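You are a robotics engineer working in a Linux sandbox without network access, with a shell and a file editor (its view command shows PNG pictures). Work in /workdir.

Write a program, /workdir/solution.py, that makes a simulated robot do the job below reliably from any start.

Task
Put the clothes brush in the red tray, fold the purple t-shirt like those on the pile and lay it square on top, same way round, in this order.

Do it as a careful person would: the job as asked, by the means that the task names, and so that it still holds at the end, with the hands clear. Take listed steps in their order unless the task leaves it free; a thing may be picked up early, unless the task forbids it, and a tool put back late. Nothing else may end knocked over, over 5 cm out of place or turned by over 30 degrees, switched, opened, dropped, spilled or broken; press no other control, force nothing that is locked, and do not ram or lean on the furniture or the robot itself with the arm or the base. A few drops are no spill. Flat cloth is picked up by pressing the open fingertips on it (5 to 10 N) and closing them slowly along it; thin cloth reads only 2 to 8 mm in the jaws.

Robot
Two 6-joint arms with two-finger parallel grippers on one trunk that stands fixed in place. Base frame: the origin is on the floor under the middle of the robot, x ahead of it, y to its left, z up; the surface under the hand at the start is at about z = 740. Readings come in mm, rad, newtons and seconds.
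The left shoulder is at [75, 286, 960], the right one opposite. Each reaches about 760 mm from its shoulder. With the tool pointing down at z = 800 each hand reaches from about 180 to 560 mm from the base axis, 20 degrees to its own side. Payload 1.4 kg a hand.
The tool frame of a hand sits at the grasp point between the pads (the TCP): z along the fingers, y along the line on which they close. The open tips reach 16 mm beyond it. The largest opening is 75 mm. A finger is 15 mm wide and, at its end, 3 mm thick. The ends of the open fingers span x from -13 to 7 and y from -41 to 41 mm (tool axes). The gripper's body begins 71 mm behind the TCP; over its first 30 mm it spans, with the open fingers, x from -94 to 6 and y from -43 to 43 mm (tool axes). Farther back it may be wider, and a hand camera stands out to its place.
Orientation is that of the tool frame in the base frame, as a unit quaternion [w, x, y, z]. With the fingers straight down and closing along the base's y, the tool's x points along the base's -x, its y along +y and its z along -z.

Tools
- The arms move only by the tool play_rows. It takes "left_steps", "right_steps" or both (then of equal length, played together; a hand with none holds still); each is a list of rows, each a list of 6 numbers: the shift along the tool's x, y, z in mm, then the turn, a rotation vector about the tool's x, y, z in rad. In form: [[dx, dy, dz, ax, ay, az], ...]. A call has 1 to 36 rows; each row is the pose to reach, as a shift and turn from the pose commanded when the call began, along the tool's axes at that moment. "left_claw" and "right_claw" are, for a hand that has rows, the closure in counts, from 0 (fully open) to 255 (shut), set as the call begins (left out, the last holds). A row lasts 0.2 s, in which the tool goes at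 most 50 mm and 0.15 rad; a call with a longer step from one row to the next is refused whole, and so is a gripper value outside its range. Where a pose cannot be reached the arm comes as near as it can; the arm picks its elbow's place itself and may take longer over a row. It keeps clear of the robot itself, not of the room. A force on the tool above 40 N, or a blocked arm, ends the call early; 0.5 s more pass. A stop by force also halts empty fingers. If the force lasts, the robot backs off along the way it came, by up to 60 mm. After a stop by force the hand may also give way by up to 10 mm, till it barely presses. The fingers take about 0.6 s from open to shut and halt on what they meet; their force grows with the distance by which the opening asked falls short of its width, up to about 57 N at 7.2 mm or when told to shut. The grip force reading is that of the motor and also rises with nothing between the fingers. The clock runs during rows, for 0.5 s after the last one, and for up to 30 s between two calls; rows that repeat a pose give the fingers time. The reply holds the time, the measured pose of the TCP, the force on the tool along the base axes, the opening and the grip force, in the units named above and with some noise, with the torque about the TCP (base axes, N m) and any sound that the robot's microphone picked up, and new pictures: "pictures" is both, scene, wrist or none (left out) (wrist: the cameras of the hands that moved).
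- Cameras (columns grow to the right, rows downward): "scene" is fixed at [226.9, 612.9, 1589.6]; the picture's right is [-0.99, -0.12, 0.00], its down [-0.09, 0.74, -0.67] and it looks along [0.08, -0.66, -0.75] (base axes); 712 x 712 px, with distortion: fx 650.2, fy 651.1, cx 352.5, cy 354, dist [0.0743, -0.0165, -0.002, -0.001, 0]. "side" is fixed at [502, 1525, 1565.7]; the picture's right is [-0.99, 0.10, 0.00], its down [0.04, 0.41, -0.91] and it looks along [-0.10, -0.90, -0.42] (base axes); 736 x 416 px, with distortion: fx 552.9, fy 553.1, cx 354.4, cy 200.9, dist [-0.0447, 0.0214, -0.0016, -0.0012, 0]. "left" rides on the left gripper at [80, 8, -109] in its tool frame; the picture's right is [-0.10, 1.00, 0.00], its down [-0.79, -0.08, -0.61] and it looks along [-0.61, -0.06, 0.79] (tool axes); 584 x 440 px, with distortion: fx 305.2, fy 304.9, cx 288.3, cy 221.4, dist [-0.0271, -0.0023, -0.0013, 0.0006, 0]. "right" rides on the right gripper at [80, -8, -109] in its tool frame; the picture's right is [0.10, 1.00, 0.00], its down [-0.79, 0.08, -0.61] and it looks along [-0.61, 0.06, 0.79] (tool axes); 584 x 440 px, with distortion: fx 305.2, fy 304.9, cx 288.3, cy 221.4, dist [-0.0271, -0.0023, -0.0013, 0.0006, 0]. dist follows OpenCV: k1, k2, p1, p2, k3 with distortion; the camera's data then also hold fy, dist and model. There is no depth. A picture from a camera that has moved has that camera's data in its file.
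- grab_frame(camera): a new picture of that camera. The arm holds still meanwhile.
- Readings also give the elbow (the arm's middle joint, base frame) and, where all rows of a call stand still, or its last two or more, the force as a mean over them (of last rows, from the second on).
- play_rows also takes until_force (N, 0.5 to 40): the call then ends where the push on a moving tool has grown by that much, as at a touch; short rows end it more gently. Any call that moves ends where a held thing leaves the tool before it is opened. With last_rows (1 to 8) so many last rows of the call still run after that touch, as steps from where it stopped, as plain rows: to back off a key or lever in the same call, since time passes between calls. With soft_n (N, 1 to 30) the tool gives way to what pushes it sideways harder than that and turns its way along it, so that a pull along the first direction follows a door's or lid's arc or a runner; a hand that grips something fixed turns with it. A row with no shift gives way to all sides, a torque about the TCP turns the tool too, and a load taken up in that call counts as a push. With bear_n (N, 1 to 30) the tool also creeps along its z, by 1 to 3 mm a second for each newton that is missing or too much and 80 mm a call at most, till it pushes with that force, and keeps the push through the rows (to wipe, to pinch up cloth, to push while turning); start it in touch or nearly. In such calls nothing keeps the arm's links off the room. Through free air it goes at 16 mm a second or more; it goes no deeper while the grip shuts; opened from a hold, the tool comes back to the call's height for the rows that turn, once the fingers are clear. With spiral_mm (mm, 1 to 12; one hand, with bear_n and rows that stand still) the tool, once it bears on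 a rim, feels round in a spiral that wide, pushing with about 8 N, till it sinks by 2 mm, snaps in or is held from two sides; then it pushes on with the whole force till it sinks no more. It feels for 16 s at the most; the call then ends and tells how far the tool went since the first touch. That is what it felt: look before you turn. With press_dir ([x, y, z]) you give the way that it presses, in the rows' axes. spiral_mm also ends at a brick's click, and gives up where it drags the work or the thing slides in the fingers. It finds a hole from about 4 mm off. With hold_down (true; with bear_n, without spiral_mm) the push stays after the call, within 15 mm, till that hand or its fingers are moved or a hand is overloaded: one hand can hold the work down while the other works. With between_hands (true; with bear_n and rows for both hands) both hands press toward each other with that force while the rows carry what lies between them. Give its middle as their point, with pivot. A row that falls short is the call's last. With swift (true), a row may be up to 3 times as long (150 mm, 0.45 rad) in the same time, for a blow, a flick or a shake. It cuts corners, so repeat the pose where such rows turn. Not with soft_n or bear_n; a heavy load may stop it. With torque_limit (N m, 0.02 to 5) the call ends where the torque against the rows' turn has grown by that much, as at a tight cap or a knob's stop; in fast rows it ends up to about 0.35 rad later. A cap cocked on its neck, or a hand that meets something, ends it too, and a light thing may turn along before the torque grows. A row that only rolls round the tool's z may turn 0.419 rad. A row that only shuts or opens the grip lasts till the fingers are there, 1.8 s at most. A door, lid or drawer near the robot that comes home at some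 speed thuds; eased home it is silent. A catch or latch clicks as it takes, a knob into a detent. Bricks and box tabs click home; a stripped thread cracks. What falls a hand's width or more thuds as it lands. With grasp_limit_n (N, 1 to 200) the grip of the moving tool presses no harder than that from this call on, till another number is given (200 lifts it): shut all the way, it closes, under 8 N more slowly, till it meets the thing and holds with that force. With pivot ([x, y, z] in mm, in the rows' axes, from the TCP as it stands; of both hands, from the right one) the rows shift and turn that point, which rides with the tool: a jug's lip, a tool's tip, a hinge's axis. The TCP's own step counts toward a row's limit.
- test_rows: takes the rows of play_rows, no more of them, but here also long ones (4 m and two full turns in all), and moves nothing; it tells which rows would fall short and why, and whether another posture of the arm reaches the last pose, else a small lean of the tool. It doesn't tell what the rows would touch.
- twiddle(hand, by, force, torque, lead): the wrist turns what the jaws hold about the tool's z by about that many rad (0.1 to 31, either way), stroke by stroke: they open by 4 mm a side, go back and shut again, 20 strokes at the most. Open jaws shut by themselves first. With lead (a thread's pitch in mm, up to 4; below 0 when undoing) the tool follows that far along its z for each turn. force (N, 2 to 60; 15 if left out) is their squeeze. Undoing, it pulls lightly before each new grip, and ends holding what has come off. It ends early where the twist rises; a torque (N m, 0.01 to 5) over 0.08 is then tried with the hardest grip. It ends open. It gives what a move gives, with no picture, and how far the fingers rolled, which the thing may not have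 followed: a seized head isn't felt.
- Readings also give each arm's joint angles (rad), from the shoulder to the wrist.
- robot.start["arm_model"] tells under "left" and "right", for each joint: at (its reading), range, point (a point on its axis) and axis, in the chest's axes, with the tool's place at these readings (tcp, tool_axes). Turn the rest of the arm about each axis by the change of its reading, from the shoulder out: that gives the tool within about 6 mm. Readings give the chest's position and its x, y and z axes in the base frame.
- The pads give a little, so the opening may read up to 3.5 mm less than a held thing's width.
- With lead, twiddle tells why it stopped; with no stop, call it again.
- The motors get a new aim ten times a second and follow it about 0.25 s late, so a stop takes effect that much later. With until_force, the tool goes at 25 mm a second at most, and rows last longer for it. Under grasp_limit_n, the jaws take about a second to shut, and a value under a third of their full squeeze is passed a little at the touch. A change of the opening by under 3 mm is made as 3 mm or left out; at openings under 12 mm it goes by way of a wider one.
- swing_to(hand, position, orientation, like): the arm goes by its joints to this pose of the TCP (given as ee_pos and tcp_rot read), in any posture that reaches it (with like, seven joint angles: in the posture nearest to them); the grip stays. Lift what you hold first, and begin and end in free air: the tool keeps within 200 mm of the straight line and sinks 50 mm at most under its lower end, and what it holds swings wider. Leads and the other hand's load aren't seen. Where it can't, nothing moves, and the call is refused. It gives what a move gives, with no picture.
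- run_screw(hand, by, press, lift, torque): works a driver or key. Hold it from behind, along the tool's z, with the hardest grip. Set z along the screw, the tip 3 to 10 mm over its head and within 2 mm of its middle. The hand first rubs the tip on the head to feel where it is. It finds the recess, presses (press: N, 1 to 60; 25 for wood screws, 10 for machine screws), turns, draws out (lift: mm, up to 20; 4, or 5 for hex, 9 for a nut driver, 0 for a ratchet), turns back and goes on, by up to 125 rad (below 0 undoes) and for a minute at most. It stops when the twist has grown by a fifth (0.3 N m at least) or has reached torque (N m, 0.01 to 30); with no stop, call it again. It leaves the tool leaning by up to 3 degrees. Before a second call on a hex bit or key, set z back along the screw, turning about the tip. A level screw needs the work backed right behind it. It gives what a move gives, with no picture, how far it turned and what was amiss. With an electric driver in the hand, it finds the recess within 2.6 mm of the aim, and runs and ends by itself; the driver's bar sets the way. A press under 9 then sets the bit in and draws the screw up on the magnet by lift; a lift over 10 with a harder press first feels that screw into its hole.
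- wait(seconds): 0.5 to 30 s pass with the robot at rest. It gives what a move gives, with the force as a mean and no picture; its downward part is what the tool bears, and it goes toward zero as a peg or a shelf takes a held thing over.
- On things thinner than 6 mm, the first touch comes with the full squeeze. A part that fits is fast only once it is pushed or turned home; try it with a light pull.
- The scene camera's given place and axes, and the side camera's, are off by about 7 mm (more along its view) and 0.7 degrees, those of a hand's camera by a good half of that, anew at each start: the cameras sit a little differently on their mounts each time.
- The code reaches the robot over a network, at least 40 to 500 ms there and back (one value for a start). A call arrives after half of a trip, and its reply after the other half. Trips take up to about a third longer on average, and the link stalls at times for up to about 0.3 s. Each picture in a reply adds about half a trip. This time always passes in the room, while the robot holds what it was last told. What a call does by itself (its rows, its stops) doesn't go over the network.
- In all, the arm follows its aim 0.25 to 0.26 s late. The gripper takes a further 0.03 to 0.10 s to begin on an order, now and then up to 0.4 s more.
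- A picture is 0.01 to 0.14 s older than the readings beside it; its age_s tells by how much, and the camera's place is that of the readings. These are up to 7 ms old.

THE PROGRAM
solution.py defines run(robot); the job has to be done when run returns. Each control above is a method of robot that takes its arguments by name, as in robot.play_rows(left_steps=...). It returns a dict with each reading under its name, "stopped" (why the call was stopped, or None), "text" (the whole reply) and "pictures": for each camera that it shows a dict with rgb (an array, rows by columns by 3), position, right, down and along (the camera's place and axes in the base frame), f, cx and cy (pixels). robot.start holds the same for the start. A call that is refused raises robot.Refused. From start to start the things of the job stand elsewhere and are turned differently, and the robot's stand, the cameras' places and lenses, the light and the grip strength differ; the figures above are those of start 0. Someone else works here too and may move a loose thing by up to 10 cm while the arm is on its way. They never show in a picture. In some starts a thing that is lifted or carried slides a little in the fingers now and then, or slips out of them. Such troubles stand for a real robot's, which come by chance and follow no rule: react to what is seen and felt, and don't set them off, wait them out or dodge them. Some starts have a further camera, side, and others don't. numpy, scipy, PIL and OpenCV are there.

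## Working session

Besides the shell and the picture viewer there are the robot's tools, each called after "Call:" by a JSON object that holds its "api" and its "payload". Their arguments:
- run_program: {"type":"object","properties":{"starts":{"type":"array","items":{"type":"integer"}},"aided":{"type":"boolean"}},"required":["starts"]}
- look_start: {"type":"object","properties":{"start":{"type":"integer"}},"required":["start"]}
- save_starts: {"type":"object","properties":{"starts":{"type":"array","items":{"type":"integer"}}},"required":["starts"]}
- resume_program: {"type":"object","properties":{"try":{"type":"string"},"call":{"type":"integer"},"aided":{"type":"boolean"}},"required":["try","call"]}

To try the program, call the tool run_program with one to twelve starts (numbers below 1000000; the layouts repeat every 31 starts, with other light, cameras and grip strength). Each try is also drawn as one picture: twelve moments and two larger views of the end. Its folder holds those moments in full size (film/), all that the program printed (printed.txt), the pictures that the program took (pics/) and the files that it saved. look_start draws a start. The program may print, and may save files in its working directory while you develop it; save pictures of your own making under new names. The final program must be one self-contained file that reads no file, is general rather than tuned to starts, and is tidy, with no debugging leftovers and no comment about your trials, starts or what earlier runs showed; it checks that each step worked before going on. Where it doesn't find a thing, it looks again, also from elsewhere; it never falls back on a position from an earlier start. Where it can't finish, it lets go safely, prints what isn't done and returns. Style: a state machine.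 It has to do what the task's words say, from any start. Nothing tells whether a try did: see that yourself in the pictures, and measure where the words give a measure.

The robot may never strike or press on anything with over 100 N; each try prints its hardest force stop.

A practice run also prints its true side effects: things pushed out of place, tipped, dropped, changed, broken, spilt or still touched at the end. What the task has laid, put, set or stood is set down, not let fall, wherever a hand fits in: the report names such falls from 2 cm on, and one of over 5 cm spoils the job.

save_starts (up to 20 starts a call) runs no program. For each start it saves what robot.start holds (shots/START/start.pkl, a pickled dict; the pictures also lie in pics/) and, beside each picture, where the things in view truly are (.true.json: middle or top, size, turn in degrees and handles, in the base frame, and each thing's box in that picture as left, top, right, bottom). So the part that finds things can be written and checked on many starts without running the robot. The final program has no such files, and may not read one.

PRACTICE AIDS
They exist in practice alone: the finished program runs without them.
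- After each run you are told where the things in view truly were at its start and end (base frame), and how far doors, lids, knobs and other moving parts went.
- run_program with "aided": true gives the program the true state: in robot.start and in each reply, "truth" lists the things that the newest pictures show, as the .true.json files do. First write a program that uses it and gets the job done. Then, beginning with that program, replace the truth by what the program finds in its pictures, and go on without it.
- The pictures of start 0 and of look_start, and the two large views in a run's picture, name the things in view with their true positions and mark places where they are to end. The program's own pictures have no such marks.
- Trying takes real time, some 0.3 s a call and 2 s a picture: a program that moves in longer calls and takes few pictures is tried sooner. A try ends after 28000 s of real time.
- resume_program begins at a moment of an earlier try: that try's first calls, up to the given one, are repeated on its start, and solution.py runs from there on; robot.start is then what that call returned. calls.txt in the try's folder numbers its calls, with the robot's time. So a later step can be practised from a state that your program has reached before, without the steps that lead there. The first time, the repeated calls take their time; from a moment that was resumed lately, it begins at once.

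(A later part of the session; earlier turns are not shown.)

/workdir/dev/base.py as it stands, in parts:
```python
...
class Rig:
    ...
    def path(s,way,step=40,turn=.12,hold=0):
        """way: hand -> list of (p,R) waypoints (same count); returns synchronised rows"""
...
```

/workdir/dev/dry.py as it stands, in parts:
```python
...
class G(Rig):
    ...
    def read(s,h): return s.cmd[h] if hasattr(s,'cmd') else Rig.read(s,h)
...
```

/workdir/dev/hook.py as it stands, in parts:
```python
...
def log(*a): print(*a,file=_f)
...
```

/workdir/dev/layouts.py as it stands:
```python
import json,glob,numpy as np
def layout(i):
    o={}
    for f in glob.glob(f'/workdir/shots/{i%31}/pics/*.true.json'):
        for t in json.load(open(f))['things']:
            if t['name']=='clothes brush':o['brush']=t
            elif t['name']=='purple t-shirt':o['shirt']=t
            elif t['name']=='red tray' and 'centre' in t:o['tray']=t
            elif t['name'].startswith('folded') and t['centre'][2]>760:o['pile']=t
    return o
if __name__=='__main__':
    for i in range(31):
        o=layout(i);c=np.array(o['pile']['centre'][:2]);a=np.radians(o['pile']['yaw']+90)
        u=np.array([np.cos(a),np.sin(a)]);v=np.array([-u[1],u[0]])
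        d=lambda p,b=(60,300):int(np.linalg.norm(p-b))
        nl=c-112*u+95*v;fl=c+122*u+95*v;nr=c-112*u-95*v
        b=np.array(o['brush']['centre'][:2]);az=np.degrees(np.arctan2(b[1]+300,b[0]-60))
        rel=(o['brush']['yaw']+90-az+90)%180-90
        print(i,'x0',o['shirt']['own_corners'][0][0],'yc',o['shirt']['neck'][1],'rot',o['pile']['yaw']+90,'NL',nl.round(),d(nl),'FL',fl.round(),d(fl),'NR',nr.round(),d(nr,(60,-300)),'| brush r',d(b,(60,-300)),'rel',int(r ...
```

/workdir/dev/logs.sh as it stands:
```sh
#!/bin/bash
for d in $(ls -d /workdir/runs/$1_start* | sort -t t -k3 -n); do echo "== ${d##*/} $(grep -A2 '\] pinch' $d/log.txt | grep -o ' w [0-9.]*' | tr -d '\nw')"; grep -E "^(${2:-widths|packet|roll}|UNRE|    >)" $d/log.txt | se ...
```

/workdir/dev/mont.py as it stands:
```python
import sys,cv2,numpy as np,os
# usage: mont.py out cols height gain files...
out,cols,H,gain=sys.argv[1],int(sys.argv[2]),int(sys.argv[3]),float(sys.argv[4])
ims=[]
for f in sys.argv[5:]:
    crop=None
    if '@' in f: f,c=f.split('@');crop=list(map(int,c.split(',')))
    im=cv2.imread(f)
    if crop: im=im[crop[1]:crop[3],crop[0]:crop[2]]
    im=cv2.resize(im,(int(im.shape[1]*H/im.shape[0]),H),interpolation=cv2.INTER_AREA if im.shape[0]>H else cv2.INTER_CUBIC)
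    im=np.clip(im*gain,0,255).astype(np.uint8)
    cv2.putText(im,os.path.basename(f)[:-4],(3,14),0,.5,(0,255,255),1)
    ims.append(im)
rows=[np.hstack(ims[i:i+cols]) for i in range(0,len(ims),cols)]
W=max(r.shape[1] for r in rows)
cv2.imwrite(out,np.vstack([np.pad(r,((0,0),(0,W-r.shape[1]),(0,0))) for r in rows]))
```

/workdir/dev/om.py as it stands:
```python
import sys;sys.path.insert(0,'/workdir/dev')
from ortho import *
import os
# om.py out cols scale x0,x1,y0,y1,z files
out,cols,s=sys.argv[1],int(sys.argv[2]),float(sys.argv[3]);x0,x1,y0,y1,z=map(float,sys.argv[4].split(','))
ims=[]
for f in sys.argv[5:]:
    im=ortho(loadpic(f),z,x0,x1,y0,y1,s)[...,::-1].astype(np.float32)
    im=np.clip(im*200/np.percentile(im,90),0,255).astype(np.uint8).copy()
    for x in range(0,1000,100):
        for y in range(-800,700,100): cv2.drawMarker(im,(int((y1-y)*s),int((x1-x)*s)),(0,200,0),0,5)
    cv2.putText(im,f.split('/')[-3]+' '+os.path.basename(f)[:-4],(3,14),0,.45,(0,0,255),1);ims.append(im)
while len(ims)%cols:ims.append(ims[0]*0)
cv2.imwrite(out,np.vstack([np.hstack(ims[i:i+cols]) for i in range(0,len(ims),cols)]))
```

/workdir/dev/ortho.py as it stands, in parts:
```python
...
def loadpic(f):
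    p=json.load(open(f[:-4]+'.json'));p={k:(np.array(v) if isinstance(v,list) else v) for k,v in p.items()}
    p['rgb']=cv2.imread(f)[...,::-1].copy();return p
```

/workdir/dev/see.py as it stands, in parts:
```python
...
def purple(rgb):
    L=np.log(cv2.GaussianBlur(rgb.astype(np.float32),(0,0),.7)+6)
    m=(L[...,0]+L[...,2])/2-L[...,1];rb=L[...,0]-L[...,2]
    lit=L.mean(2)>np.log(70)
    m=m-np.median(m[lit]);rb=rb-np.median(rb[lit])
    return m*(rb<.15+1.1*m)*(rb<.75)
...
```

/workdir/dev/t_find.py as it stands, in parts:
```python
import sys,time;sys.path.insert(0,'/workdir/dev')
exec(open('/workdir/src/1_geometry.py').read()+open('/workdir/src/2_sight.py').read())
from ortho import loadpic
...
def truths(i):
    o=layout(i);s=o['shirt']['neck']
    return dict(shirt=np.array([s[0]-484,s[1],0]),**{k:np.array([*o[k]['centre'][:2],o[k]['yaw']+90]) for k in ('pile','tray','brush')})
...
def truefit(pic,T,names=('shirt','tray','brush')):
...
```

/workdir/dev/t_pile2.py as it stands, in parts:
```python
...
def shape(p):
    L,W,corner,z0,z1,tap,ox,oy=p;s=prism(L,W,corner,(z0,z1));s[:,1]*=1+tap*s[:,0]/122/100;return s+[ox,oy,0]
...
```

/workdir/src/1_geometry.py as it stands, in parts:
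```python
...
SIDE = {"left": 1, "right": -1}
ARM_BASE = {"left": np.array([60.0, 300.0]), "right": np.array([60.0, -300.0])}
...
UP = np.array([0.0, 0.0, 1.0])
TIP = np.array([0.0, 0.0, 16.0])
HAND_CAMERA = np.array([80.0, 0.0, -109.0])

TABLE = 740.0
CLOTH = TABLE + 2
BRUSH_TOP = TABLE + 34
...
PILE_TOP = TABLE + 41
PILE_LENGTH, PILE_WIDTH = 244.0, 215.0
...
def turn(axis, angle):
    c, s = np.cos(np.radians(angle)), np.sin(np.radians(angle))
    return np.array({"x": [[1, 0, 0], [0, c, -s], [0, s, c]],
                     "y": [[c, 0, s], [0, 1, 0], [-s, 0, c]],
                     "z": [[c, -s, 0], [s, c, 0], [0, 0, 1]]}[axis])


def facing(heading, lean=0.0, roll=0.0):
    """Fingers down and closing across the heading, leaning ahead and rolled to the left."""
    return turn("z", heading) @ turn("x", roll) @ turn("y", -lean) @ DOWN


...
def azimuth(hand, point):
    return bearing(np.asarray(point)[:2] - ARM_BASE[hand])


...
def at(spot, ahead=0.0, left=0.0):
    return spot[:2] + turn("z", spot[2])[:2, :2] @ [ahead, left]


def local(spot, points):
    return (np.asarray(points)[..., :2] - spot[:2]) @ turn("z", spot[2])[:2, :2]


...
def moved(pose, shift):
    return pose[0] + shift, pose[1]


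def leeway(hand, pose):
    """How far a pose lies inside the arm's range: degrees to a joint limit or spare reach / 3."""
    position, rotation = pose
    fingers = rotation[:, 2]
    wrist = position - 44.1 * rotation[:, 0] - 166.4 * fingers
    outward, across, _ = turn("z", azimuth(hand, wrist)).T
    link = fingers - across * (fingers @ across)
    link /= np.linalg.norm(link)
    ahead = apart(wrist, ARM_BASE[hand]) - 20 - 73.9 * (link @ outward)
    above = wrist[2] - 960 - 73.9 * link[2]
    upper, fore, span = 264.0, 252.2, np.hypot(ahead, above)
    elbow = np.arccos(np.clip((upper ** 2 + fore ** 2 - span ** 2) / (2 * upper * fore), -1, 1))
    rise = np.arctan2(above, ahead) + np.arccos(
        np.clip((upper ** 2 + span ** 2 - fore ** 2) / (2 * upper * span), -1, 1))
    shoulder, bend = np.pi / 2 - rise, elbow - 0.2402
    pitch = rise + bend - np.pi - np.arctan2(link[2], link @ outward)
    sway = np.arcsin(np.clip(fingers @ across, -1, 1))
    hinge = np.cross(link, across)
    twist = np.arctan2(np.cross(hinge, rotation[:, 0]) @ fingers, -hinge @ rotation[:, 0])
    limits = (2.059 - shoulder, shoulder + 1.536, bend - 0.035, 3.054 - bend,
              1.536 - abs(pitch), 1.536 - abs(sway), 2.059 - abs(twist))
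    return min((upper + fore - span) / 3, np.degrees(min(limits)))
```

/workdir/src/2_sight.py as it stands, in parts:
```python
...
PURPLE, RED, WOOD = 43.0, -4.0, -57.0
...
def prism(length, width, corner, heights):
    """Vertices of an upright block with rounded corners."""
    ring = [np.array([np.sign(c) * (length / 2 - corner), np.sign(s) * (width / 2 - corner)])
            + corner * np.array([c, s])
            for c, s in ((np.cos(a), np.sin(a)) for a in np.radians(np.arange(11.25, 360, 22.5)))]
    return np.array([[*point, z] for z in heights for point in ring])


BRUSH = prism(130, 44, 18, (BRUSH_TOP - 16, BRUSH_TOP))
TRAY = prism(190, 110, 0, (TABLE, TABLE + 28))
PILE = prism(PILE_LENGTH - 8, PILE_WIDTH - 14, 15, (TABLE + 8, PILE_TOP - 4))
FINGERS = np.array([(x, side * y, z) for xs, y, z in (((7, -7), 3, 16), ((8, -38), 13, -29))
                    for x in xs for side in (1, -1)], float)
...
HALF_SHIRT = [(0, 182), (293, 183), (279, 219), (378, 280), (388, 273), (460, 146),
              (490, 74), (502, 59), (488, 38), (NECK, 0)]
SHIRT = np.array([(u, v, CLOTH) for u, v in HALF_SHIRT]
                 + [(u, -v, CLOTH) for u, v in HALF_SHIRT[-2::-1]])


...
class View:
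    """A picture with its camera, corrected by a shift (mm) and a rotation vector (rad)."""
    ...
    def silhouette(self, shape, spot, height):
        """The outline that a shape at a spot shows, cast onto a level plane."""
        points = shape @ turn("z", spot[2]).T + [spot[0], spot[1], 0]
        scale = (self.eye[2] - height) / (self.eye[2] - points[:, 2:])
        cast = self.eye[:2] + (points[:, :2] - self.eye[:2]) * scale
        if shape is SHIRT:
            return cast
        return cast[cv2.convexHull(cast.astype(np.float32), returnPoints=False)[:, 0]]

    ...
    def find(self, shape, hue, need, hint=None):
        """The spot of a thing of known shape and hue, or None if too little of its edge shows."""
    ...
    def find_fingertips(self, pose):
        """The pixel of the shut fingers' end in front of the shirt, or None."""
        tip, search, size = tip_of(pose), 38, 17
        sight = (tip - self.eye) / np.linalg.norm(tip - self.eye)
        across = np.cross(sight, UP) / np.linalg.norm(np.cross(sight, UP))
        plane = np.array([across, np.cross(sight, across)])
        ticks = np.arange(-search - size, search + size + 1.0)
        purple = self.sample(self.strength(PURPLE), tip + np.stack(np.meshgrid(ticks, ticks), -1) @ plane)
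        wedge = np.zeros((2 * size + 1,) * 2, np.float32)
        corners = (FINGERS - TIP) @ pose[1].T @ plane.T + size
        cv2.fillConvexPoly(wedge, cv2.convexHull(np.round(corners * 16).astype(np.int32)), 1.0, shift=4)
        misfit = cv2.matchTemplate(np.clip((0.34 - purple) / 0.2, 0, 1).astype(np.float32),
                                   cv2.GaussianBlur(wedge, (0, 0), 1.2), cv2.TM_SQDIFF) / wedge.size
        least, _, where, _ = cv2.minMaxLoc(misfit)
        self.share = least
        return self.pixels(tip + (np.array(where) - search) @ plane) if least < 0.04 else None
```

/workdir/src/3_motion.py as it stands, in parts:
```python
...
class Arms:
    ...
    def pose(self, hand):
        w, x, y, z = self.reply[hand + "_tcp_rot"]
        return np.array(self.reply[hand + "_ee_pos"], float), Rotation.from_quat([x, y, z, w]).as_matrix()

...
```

```bash
cd /workdir; cat > /tmp/a.py <<'E'
import sys;sys.path.insert(0,'dev')
from t_find import *
np.set_printoptions(precision=0,suppress=True)
for i in range(31):
    T=truths(i);print(i,*[f'{k} {v}' for k,v in T.items()])
E
python3 /tmp/a.py; cat runs/016_start0/printed.txt | tail -20; python3 -c "
import json;t=json.load(open('shots/0/pics/000_scene.true.json'));print(t)"
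```

```text
0 shirt [184. -40.   0.] pile [ 428. -477.   -6.] tray [315. 295.   0.] brush [ 711. -438.   63.]
1 shirt [184. 110.   0.] pile [ 356. -301.  -17.] tray [315. 445.   0.] brush [ 625. -345.  213.]
2 shirt [184. -40.   0.] pile [ 348. -462.    0.] tray [315. 295.   0.] brush [ 612. -432.   61.]
3 shirt [184. -40.   0.] pile [ 342. -473.   -2.] tray [315. 295.   0.] brush [ 574. -418.  223.]
4 shirt [184. -40.   0.] pile [ 336. -460.    0.] tray [315. 295.   0.] brush [ 733. -397.  142.]
5 shirt [184. 110.   0.] pile [ 395. -299.   10.] tray [315. 445.   0.] brush [ 711. -269.  -15.]
6 shirt [184. -40.   0.] pile [ 350. -420.   -9.] tray [315. 295.   0.] brush [ 733. -392.   47.]
7 shirt [184.  60.   0.] pile [ 359. -349.    2.] tray [315. 395.   0.] brush [ 715. -314.  116.]
8 shirt [234.  60.   0.] pile [ 452. -374.   14.] tray [365. 395.   0.] brush [ 720. -383.   -1.]
9 shirt [184. 110.   0.] pile [ 341. -323.   10.] tray [315. 445.   0.] brush [ 736. -230.  163.]
10 shirt [184.  10.   0.] pile [ 325. -393.    0.] tray [315. 345.   0.] brush [ 643. -463.  -32.]
11 shirt [234.  60.   0.] pile [ 389. -374.   -3.] tray [365. 395.   0.] brush [ 647. -310.   -9.]
12 shirt [184. -40.   0.] pile [ 360. -474.   17.] tray [315. 295.   0.] brush [ 601. -399.  205.]
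13 shirt [184. -40.   0.] pile [ 355. -415.   -9.] tray [315. 295.   0.] brush [ 619. -464.  161.]
14 shirt [184.  60.   0.] pile [ 385. -374.    2.] tray [315. 395.   0.] brush [ 697. -366.  211.]
15 shirt [234.  60.   0.] pile [ 389. -318.    5.] tray [365. 395.   0.] brush [ 651. -395.  165.]
16 shirt [184.  10.   0.] pile [ 336. -396.    5.] tray [315. 345.   0.] brush [ 710. -321.  -60.]
17 shirt [184.  10.   0.] pile [ 351. -434.  -10.] tray [315. 345.   0.] brush [ 638. -383.  122.]
18 shirt [184.  10.   0.] pile [ 385. -429.   -2.] tray [315. 345.   0.] brush [ 696. -335.  170.]
19 shirt [184.  60.   0.] pile [ 406. -351.    5.] tray [315. 395.   0.] brush [ 617. -328.   55.]
20 shirt [234.  60.   0.] pile [ 424. -367.    8.] tray [365. 395.   0.] brush [ 637. -374.  118.]
21 shirt [184.  10.   0.] pile [ 323. -406.    3.] tray [315. 345.   0.] brush [ 645. -378.  199.]
22 shirt [234.  60.   0.] pile [ 377. -351.   -3.] tray [365. 395.   0.] brush [ 694. -274.  -89.]
23 shirt [184.  10.   0.] pile [ 335. -364.    9.] tray [315. 345.   0.] brush [ 625. -340.  231.]
24 shirt [234. 110.   0.] pile [ 378. -277.   -9.] tray [365. 445.   0.] brush [ 668. -212.  267.]
25 shirt [184. -40.   0.] pile [ 350. -478.  -26.] tray [315. 295.   0.] brush [ 741. -464.  260.]
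26 shirt [184. -40.   0.] pile [ 324. -458.    4.] tray [315. 295.   0.] brush [ 693. -445.  122.]
27 shirt [184. 110.   0.] pile [ 368. -321.   -2.] tray [315. 445.   0.] brush [ 686. -221.  -48.]
28 shirt [184.  10.   0.] pile [ 310. -350.   -1.] tray [315. 345.   0.] brush [ 631. -391.  145.]
29 shirt [184.  10.   0.] pile [ 324. -419.    8.] tray [315. 345.   0.] brush [ 582. -345.   78.]
30 shirt [184. -90.   0.] pile [ 411. -516.   16.] tray [315. 245.   0.] brush [ 662. -455.   36.]
Traceback (most recent call last):
  File "solution.py", line 17, in run
    _,(c1,r1)=piles(g.last);c1=np.array(c1[:2])
    ^^^^^^^^^
ValueError: not enough values to unpack (expected 2, got 0)
{'time_s': 0.0, 'things': [{'name': 'clothes brush', 'centre': [711.0, -438.0, 757.0], 'size': [44.0, 130.0, 34.0], 'yaw': -27.0, 'tilt': 0, 'foot_top_z': [740.0, 774.0], 'box': [147, 199, 202, 246]}, {'name': 'red tray', 'top': [315.0, 295.0, 744.0], 'size': [102.0, 182.0], 'yaw': -90.0}, {'name': 'purple t-shirt', 'centre': [444.0, -40.0, 742.0], 'corners': [[184.0, -222.0, 743.0], [571.0, -315.0, 743.0], [571.0, 234.0, 743.0], [184.0, 142.0, 742.0]], 'top_z': 747.0, 'own_corners': [[184.0, 142.0, 742.0], [184.0, -222.0, 743.0], [571.0, -315.0, 743.0], [571.0, 234.0, 743.0]], 'lies_open': 1.0, 'neck': [668.0, -40.0, 742.0], 'box': [110, 270, 427, 541]}, {'name': 'folded purple t-shirt', 'centre': [428.0, -477.0, 771.0], 'size': [215.0, 244.0, 21.0], 'yaw': -96.0, 'tilt': 0, 'foot_top_z': [761.0, 781.0], 'box': [248, 214, 366, 248]}, {'name': 'folded purple t-shirt', 'centre': [425.0, -478.0, 750.0], 'size': [215.0, 244.0, 21.0], 'yaw': -99.0, 'tilt': 0, 'foot_top_z': [738.0, 762.0], 'box': [251, 233, 373, 260]}, {'name': 'red tray', 'centre': [315.0, 295.0, 754.0], 'size': [110.0, 190.0, 28.0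], 'yaw': -90.0, 'tilt': 0, 'foot_top_z': [740.0, 768.0], 'box': [225, 541, 387, 653]}]}
```

```bash
cd /workdir; python3 - <<'E'
import re
p='src/1_geometry.py';s=open(p).read()
s=s[:s.index('def leeway')]+'''def posture(hand, pose):
    """The arm at a pose: its leeway, and the places of its joints from the base to the wrist."""
    position, rotation = pose
    fingers = rotation[:, 2]
    wrist = position - rotation @ (44.1, 0, 166.4)
    outward, across, _ = turn("z", azimuth(hand, wrist)).T
    link = fingers - across * (fingers @ across)
    link /= np.linalg.norm(link)
    root = np.r_[ARM_BASE[hand], 960] + 20 * outward
    line = wrist - 73.9 * link - root
    upper, fore, span = 264.0, 252.2, np.linalg.norm(line)
    elbow = np.arccos(np.clip((upper ** 2 + fore ** 2 - span ** 2) / (2 * upper * fore), -1, 1))
    rise = np.arctan2(line[2], line @ outward) + np.arccos(
        np.clip((upper ** 2 + span ** 2 - fore ** 2) / (2 * upper * span), -1, 1))
    shoulder, bend = np.pi / 2 - rise, elbow - 0.2402
    pitch = rise + bend - np.pi - np.arctan2(link[2], link @ outward)
    sway = np.arcsin(np.clip(fingers @ across, -1, 1))
    hinge = np.cross(link, across)
    twist = np.arctan2(np.cross(hinge, rotation[:, 0]) @ fingers, -hinge @ rotation[:, 0])
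    limits = (2.059 - shoulder, shoulder + 1.536, bend - 0.035, 3.054 - bend,
              1.536 - abs(pitch), 1.536 - abs(sway), 2.059 - abs(twist))
    joints = [root - 100 * UP, root, root + upper * (np.cos(rise) * outward + np.sin(rise) * UP),
              root + line, wrist]
    return min((upper + fore - span) / 3, np.degrees(min(limits))), joints


def leeway(hand, pose, lifts=(0,)):
    """How far a pose lies inside the arm's range: degrees to a joint limit or spare reach / 3."""
    return min(posture(hand, moved(pose, lift * UP))[0] for lift in lifts)


def sight_clearance(eye, targets, hand, pose):
    """How far the lines of sight to the targets pass from the arm and the hand's body."""
    joints = posture(hand, pose)[1]
    links = np.concatenate([np.linspace(a, b, 7) for a, b in zip(joints, joints[1:])])
    body = pose[0] + np.r_[HAND_BODY, [HAND_CAMERA, (40, 0, -115)]] @ pose[1].T
    lines = np.atleast_2d(targets) - eye
    lines /= np.linalg.norm(lines, axis=1, keepdims=True)
    gaps = [np.linalg.norm(np.cross(points[:, None] - eye, lines), axis=2).min(0) for points in (links, body)]
    return np.minimum(gaps[0] - 55, gaps[1] - 25)


def over_pile(pile, points, margin):
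    return np.all(abs(local(pile, points)) < np.array([PILE_LENGTH, PILE_WIDTH]) / 2 + margin, axis=-1)


def hand_clear(pose, pile):
    """Whether the hand's body and camera stay off the table and the pile."""
    points = pose[0] + np.r_[HAND_BODY, [HAND_CAMERA]] @ pose[1].T
    points[-1, 2] -= 16
    return bool(np.all(points[:, 2] > np.where(over_pile(pile, points, 30), PILE_TOP + 10, TABLE + 16)))
'''
s=s.replace('''HAND_CAMERA = np.array([80.0, 0.0, -109.0])
''','''HAND_CAMERA = np.array([80.0, 0.0, -109.0])
HAND_BODY = np.array([(x, y, z) for x in (6.0, -44, -94) for y in (-43, 0, 43) for z in (-71, -101)])
''')
open(p,'w').write(s)

p='src/2_sight.py';s=open(p).read()
s=s.replace('''BRUSH = prism(130, 44, 18, (BRUSH_TOP - 16, BRUSH_TOP))''','''BRUSH = prism(130, 44, 20, (TABLE + 15, BRUSH_TOP + 1))''')
s=s.replace('''PILE = prism(PILE_LENGTH - 8, PILE_WIDTH - 14, 15, (TABLE + 8, PILE_TOP - 4))''','''PILE = prism(227, 201, 38, (TABLE + 8, PILE_TOP - 3)) + (-1.6, -0.7, 0)''')
s=s.replace('''(((7, -7), 3, 16), ((8, -38), 13, -29))''','''(((6, -6), 2, 16), ((7, -34), 11, -29))''')
s=s.replace('''SHIRT = np.array([(u, v, CLOTH) for u, v in HALF_SHIRT]
                 + [(u, -v, CLOTH) for u, v in HALF_SHIRT[-2::-1]])
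''','''HALF_STRIP = [(0, 108), (440, 96), (480, 90)] + HALF_SHIRT[-4:]


def garment(left, right):
    """A flat outline from its two halves, each given from the hem to the neck."""
    return np.array([(u, v, CLOTH) for u, v in left] + [(u, -v, CLOTH) for u, v in right[-2::-1]])


SHIRT = garment(HALF_SHIRT, HALF_SHIRT)
ONE_SIDE_FOLDED = {1: garment(HALF_STRIP, HALF_SHIRT), -1: garment(HALF_SHIRT, HALF_STRIP)}
STRIP = garment(HALF_STRIP, HALF_STRIP)
''')
s=s.replace('''        if shape is SHIRT:
            return cast''','''        if np.ptp(shape[:, 2]) == 0:
            return cast''')
s=s.replace('''        misfit = cv2.matchTemplate(np.clip((0.34 - purple) / 0.2, 0, 1).astype(np.float32),
                                   cv2.GaussianBlur(wedge, (0, 0), 1.2), cv2.TM_SQDIFF) / wedge.size
''','''        if np.mean(purple > 0.3) < 0.2:
            return None
        cover = np.clip((0.9 - purple / np.median(purple[purple > 0.3])) / 0.35, 0, 1).astype(np.float32)
        misfit = cv2.matchTemplate(cover, cv2.GaussianBlur(wedge, (0, 0), 1.5), cv2.TM_SQDIFF) / wedge.size
''')
open(p,'w').write(s)
E
cat > dev/t_once.py <<'E'
from t_find import *
import glob,re,ast
np.set_printoptions(precision=1,suppress=True)
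for d in sorted(glob.glob('/workdir/runs/016_start*')):
    c=truefit(loadpic(d+'/pics/001_scene.png'),truths(0));L=[ast.literal_eval(l) for l in open(d+'/log.txt') if l.startswith("{'own")]
    v=View(loadpic(d+'/pics/012_scene.png'),c);s=v.find(ONE_SIDE_FOLDED[1],PURPLE,.2);t=L[1];sh=v.share
    wrong=[]
    for q in (SHIRT,STRIP): v.find(q,PURPLE,.01);wrong.append(round(v.share,2))
    w=View(loadpic(d+'/pics/031_scene.png'),c);s2=w.find(STRIP,PURPLE,.2)
    print(d[-8:],s,round(sh,2),wrong,'hem',at(s,0,-182)-t['own_corners'][1][:2],'sleeve',at(s,387,-275)-t['own_corners'][2][:2],'neck',at(s,484,0)-t['neck'][:2],'| strip',s2,round(w.share,2),None if s2 is None else at(s2,484,0)-L[2]['neck'][:2])
E
cd dev; python3 t_once.py; cd ..; python3 dev/om.py view/b.png 4 0.7 130,730,-300,220,744 runs/016_start{0,31,62,93,124,155,186,217}/pics/012_scene.png
```

```text
6_start0 [180.5  37.1  -0.3] 0.95 [np.float64(0.36), np.float64(0.44)] hem [ -0.5 -12.9] sleeve [ 1. -3.] neck [ 2.5 -1.5] | strip [180.9  26.5  -1.6] 0.9 [1.7 3.6]
start124 [180.8  36.4   0.1] 0.8 [np.float64(0.35), np.float64(0.43)] hem [ -0.7 -21.6] sleeve [ 1.5 -4.6] neck [ 0.8 -2.4] | strip [180.8  29.1  -2.2] 0.62 [ 1.4 -3.7]
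start155 [181.   31.    0.6] 0.63 [np.float64(0.34), np.float64(0.44)] hem [ -0.3 -13. ] sleeve [ 0.6 -4.2] neck [ 1.  -2.3] | strip [183.7   9.9   1. ] 0.69 [ 0.6 -2.1]
start186 [186.3  58.7  -3. ] 0.74 [np.float64(0.35), np.float64(0.44)] hem [-2.1  5.9] sleeve [-4.4  2.1] neck [ 6.6 -0.3] | strip [171.6  48.4  -3. ] 0.61 [-0.1  4.2]
start217 [180.3  30.3   0.7] 0.75 [np.float64(0.34), np.float64(0.42)] hem [  0.4 -18.6] sleeve [ 3.5 -4.1] neck [-0.8 -2. ] | strip [184.8  24.3  -0. ] 0.71 [ 6.8 -0.8]
start248 [178.8  30.8   0.6] 0.76 [np.float64(0.33), np.float64(0.43)] hem [ -0.4 -21.2] sleeve [ 2.5 -5.4] neck [-1.2 -3.5] | strip [182.3  22.3  -0.6] 0.58 [ 6.3 -2.9]
start279 [178.9  40.5  -1.2] 0.76 [np.float64(0.33), np.float64(0.44)] hem [ -0.8 -18.4] sleeve [ 2.2 -5.4] neck [-1.2 -1.5] | strip [175.9  31.2  -2.1] 0.79 [1.6 2.5]
_start31 [181.2  39.2  -1. ] 0.91 [np.float64(0.34), np.float64(0.44)] hem [ -0.8 -13.8] sleeve [ 1.6 -2.2] neck [1.2 0.1] | strip [193.1  23.1  -1.7] 0.62 [16.9 -9.4]
start310 [183.5  43.7  -0.9] 0.98 [np.float64(0.35), np.float64(0.45)] hem [ -1.4 -10.2] sleeve [-1.  -4.5] neck [ 1.4 -4.1] | strip [180.9  27.8  -2.4] 0.93 [2.4 3.3]
start341 [180.1  38.7  -1.1] 0.74 [np.float64(0.34), np.float64(0.44)] hem [ -1.3 -16.2] sleeve [ 1.  -5.4] neck [-2.  -2.2] | strip [182.7  28.1  -1.6] 0.81 [4.6 7.7]
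_start62 [181.   31.1   0.2] 0.73 [np.float64(0.32), np.float64(0.42)] hem [ -1.3 -17.9] sleeve [ 1.1 -5.3] neck [-1.  -2.9] | strip [182.9  22.1  -1.2] 0.79 [5.8 2.2]
_start93 [184.7  45.6  -1.2] 0.6 [np.float64(0.24), np.float64(0.3)] hem [-2.2 -6.4] sleeve [-2.3 -3.7] neck [ 1.6 -3.9] | strip [195.9  18.3  -0.1] 0.71 [16.9  5.2]
```

View /workdir/view/b.png

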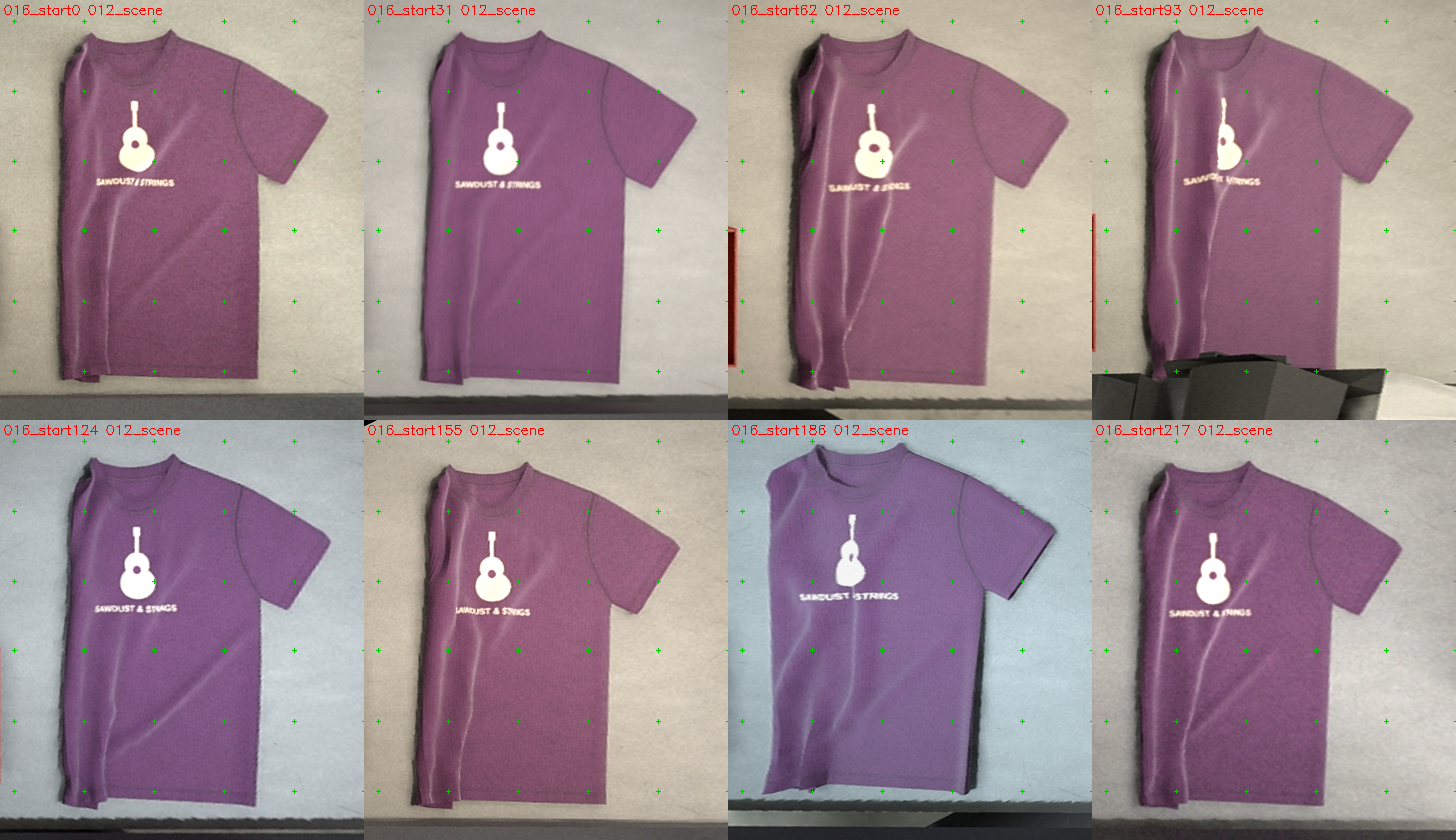

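```bash
cd /workdir; ls src; grep -n "def " src/1_geometry.py src/2_sight.py; sed -n 1,40p src/2_sight.py
```

```text
1_geometry.py
2_sight.py
3_motion.py
4_brush.py
6_job.py
src/1_geometry.py:38:def turn(axis, angle):
src/1_geometry.py:45:def facing(heading, lean=0.0, roll=0.0):
src/1_geometry.py:50:def bearing(vector):
src/1_geometry.py:54:def azimuth(hand, point):
src/1_geometry.py:58:def nearest_axis(heading, wanted):
src/1_geometry.py:63:def at(spot, ahead=0.0, left=0.0):
src/1_geometry.py:67:def local(spot, points):
src/1_geometry.py:71:def apart(a, b):
src/1_geometry.py:75:def tip_of(pose):
src/1_geometry.py:79:def tips_at(point, height, rotation):
src/1_geometry.py:84:def moved(pose, shift):
src/1_geometry.py:88:def posture(hand, pose):
src/1_geometry.py:114:def leeway(hand, pose, lifts=(0,)):
src/1_geometry.py:119:def sight_clearance(eye, targets, hand, pose):
src/1_geometry.py:130:def over_pile(pile, points, margin):
src/1_geometry.py:134:def hand_clear(pose, pile):
src/2_sight.py:9:def prism(length, width, corner, heights):
src/2_sight.py:28:def garment(left, right):
src/2_sight.py:38:def evenly(polygon):
src/2_sight.py:46:def gaps_to(polygon, points):
src/2_sight.py:57:    def __init__(self, picture, correction):
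src/2_sight.py:67:    def pixels(self, points):
src/2_sight.py:72:    def onto(self, pixels, height):
src/2_sight.py:79:    def sample(self, layer, points):
src/2_sight.py:83:    def strength(self, hue):
src/2_sight.py:97:    def outlines(self, hue, height):
src/2_sight.py:113:    def silhouette(self, shape, spot, height):
src/2_sight.py:122:    def in_frame(self, points, height):
src/2_sight.py:126:    def match(self, shape, outline, height, guess):
src/2_sight.py:138:    def find(self, shape, hue, need, hint=None):
src/2_sight.py:160:    def find_fingertips(self, pose):


# ---------------------------------------------------------------- sight

PURPLE, RED, WOOD = 43.0, -4.0, -57.0
WORK_AREA = np.array([[150.0, -780.0], [900.0, 640.0]])


def prism(length, width, corner, heights):
    """Vertices of an upright block with rounded corners."""
    ring = [np.array([np.sign(c) * (length / 2 - corner), np.sign(s) * (width / 2 - corner)])
            + corner * np.array([c, s])
            for c, s in ((np.cos(a), np.sin(a)) for a in np.radians(np.arange(11.25, 360, 22.5)))]
    return np.array([[*point, z] for z in heights for point in ring])


BRUSH = prism(130, 44, 20, (TABLE + 15, BRUSH_TOP + 1))
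TRAY = prism(190, 110, 0, (TABLE, TABLE + 28))
PILE = prism(227, 201, 38, (TABLE + 8, PILE_TOP - 3)) + (-1.6, -0.7, 0)
FINGERS = np.array([(x, side * y, z) for xs, y, z in (((6, -6), 2, 16), ((7, -34), 11, -29))
                    for x in xs for side in (1, -1)], float)
NECK = 484.0
HALF_SHIRT = [(0, 182), (293, 183), (279, 219), (378, 280), (388, 273), (460, 146),
              (490, 74), (502, 59), (488, 38), (NECK, 0)]
HALF_STRIP = [(0, 108), (440, 96), (480, 90)] + HALF_SHIRT[-4:]


def garment(left, right):
    """A flat outline from its two halves, each given from the hem to the neck."""
    return np.array([(u, v, CLOTH) for u, v in left] + [(u, -v, CLOTH) for u, v in right[-2::-1]])


SHIRT = garment(HALF_SHIRT, HALF_SHIRT)
ONE_SIDE_FOLDED = {1: garment(HALF_STRIP, HALF_SHIRT), -1: garment(HALF_SHIRT, HALF_STRIP)}
STRIP = garment(HALF_STRIP, HALF_STRIP)


def evenly(polygon):
    """Points 4 mm apart along a polygon's edge."""
    ring = np.r_[polygon, polygon[:1]]
```

```bash
cd /workdir/dev; cat > t_park.py <<'E'
from t_find import *
import os,json
C=[(60,270,930),(75,270,930),(88,270,930),(100,270,930),(115,270,930),(130,300,930),(100,400,900),(115,400,900),(130,420,900)]
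print(C)
for n in sorted(map(int,os.listdir('/workdir/shots')),key=lambda n:(n%31,n)):
    eye=np.array(json.load(open(f'/workdir/shots/{n}/pics/000_scene.json'))['position']);h='left' if eye[1]>0 else 'right'
    G=np.array([(x,y,750) for x in range(190,780,50) for y in range(-600,500,50)],float);out=[]
    for hd,r,z in C:
        pose=np.r_[at(np.r_[ARM_BASE[h],SIDE[h]*hd],r),z],facing(SIDE[h]*hd,10)
        out.append((sight_clearance(eye,G,h,pose)<0).sum())
    if max(out[:4])>0:print('%4d'%n,eye.round(),' '.join('%3d'%o for o in out))
E
python3 t_park.py
```

```text
[(60, 270, 930), (75, 270, 930), (88, 270, 930), (100, 270, 930), (115, 270, 930), (130, 300, 930), (100, 400, 900), (115, 400, 900), (130, 420, 900)]
   0 [ 227.  613. 1590.]   6   0   0   0   0   0   0   0   0
   1 [ 351.  977. 1819.]   7   0   0   0   0   0   0   0   0
   2 [ 432.  740. 1397.]   1   0   0   0   0   0   0   0   0
 995 [ 276.  698. 1450.]   7   0   0   0   0   0   0   0   0
   4 [ 409.  700. 2006.]   1   0   0   0   0   0   0   0   0
 996 [ 305.  581. 1647.]   1   0   0   0   0   0   0   0   0
   5 [ 263.  834. 1419.]  22   0   0   0   0   0   0   0   0
 997 [ 345.  788. 1500.]   4   0   0   0   0   0   0   0   0
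   7 [ 461.  809. 1430.]   1   0   0   0   0   0   0   0   0
1001 [ 146. -808. 1873.]  25   6   0   0   0   0   0   0   0
  11 [ 213.  718. 1467.]  25   0   0   0   0   0   0   0   0
1004 [-119. -618. 1470.] 199 191 161 130  88  62  53  21   3
  13 [ 273. -971. 1926.]  14   2   0   0   0   0   0   0   0
1005 [ 134.  673. 1470.]  50  11   0   0   0   0   0   0   0
1012 [ 400. 1317. 1985.]   7   0   0   0   0   0   0   0   0
1105 [ 527. -532. 1685.]   1   0   0   0   0   0   0   0   0
1076 [ 460. 1077. 1598.]   3   0   0   0   0   0   0   0   0
  24 [ 115. -480. 1667.]  20   6   0   0   0   0   0   0   0
1016 [ 321.  828. 1407.]   8   0   0   0   0   0   0   0   0
1078 [ 243.  638. 1612.]   6   0   0   0   0   0   0   0   0
1202 [ 511. 1014. 1744.]   2   0   0   0   0   0   0   0   0
  25 [  112. -1314.  2167.]  27   8   0   0   0   0   0   0   0
  26 [  -36. -1105.  2243.]  37  21   0   0   0   0   0   0   0
1018 [ 148. -850. 2015.]  20   4   0   0   0   0   0   0   0
1049 [ 454.  760. 1419.]   1   0   0   0   0   0   0   0   0
  27 [ 411.  715. 1594.]   1   0   0   0   0   0   0   0   0
  28 [ 387.  694. 1525.]   1   0   0   0   0   0   0   0   0
1084 [ 291.  615. 1558.]   2   0   0   0   0   0   0   0   0
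```

```bash
cd /workdir; python3 dev/mont.py view/a.png 3 500 1.2 shots/1004/pics/000_scene.png shots/26/pics/000_scene.png shots/24/pics/000_scene.png $(ls shots/{1004,0,26}/pics/000_side.png 2>/dev/null)
```

```text
(no output)
```

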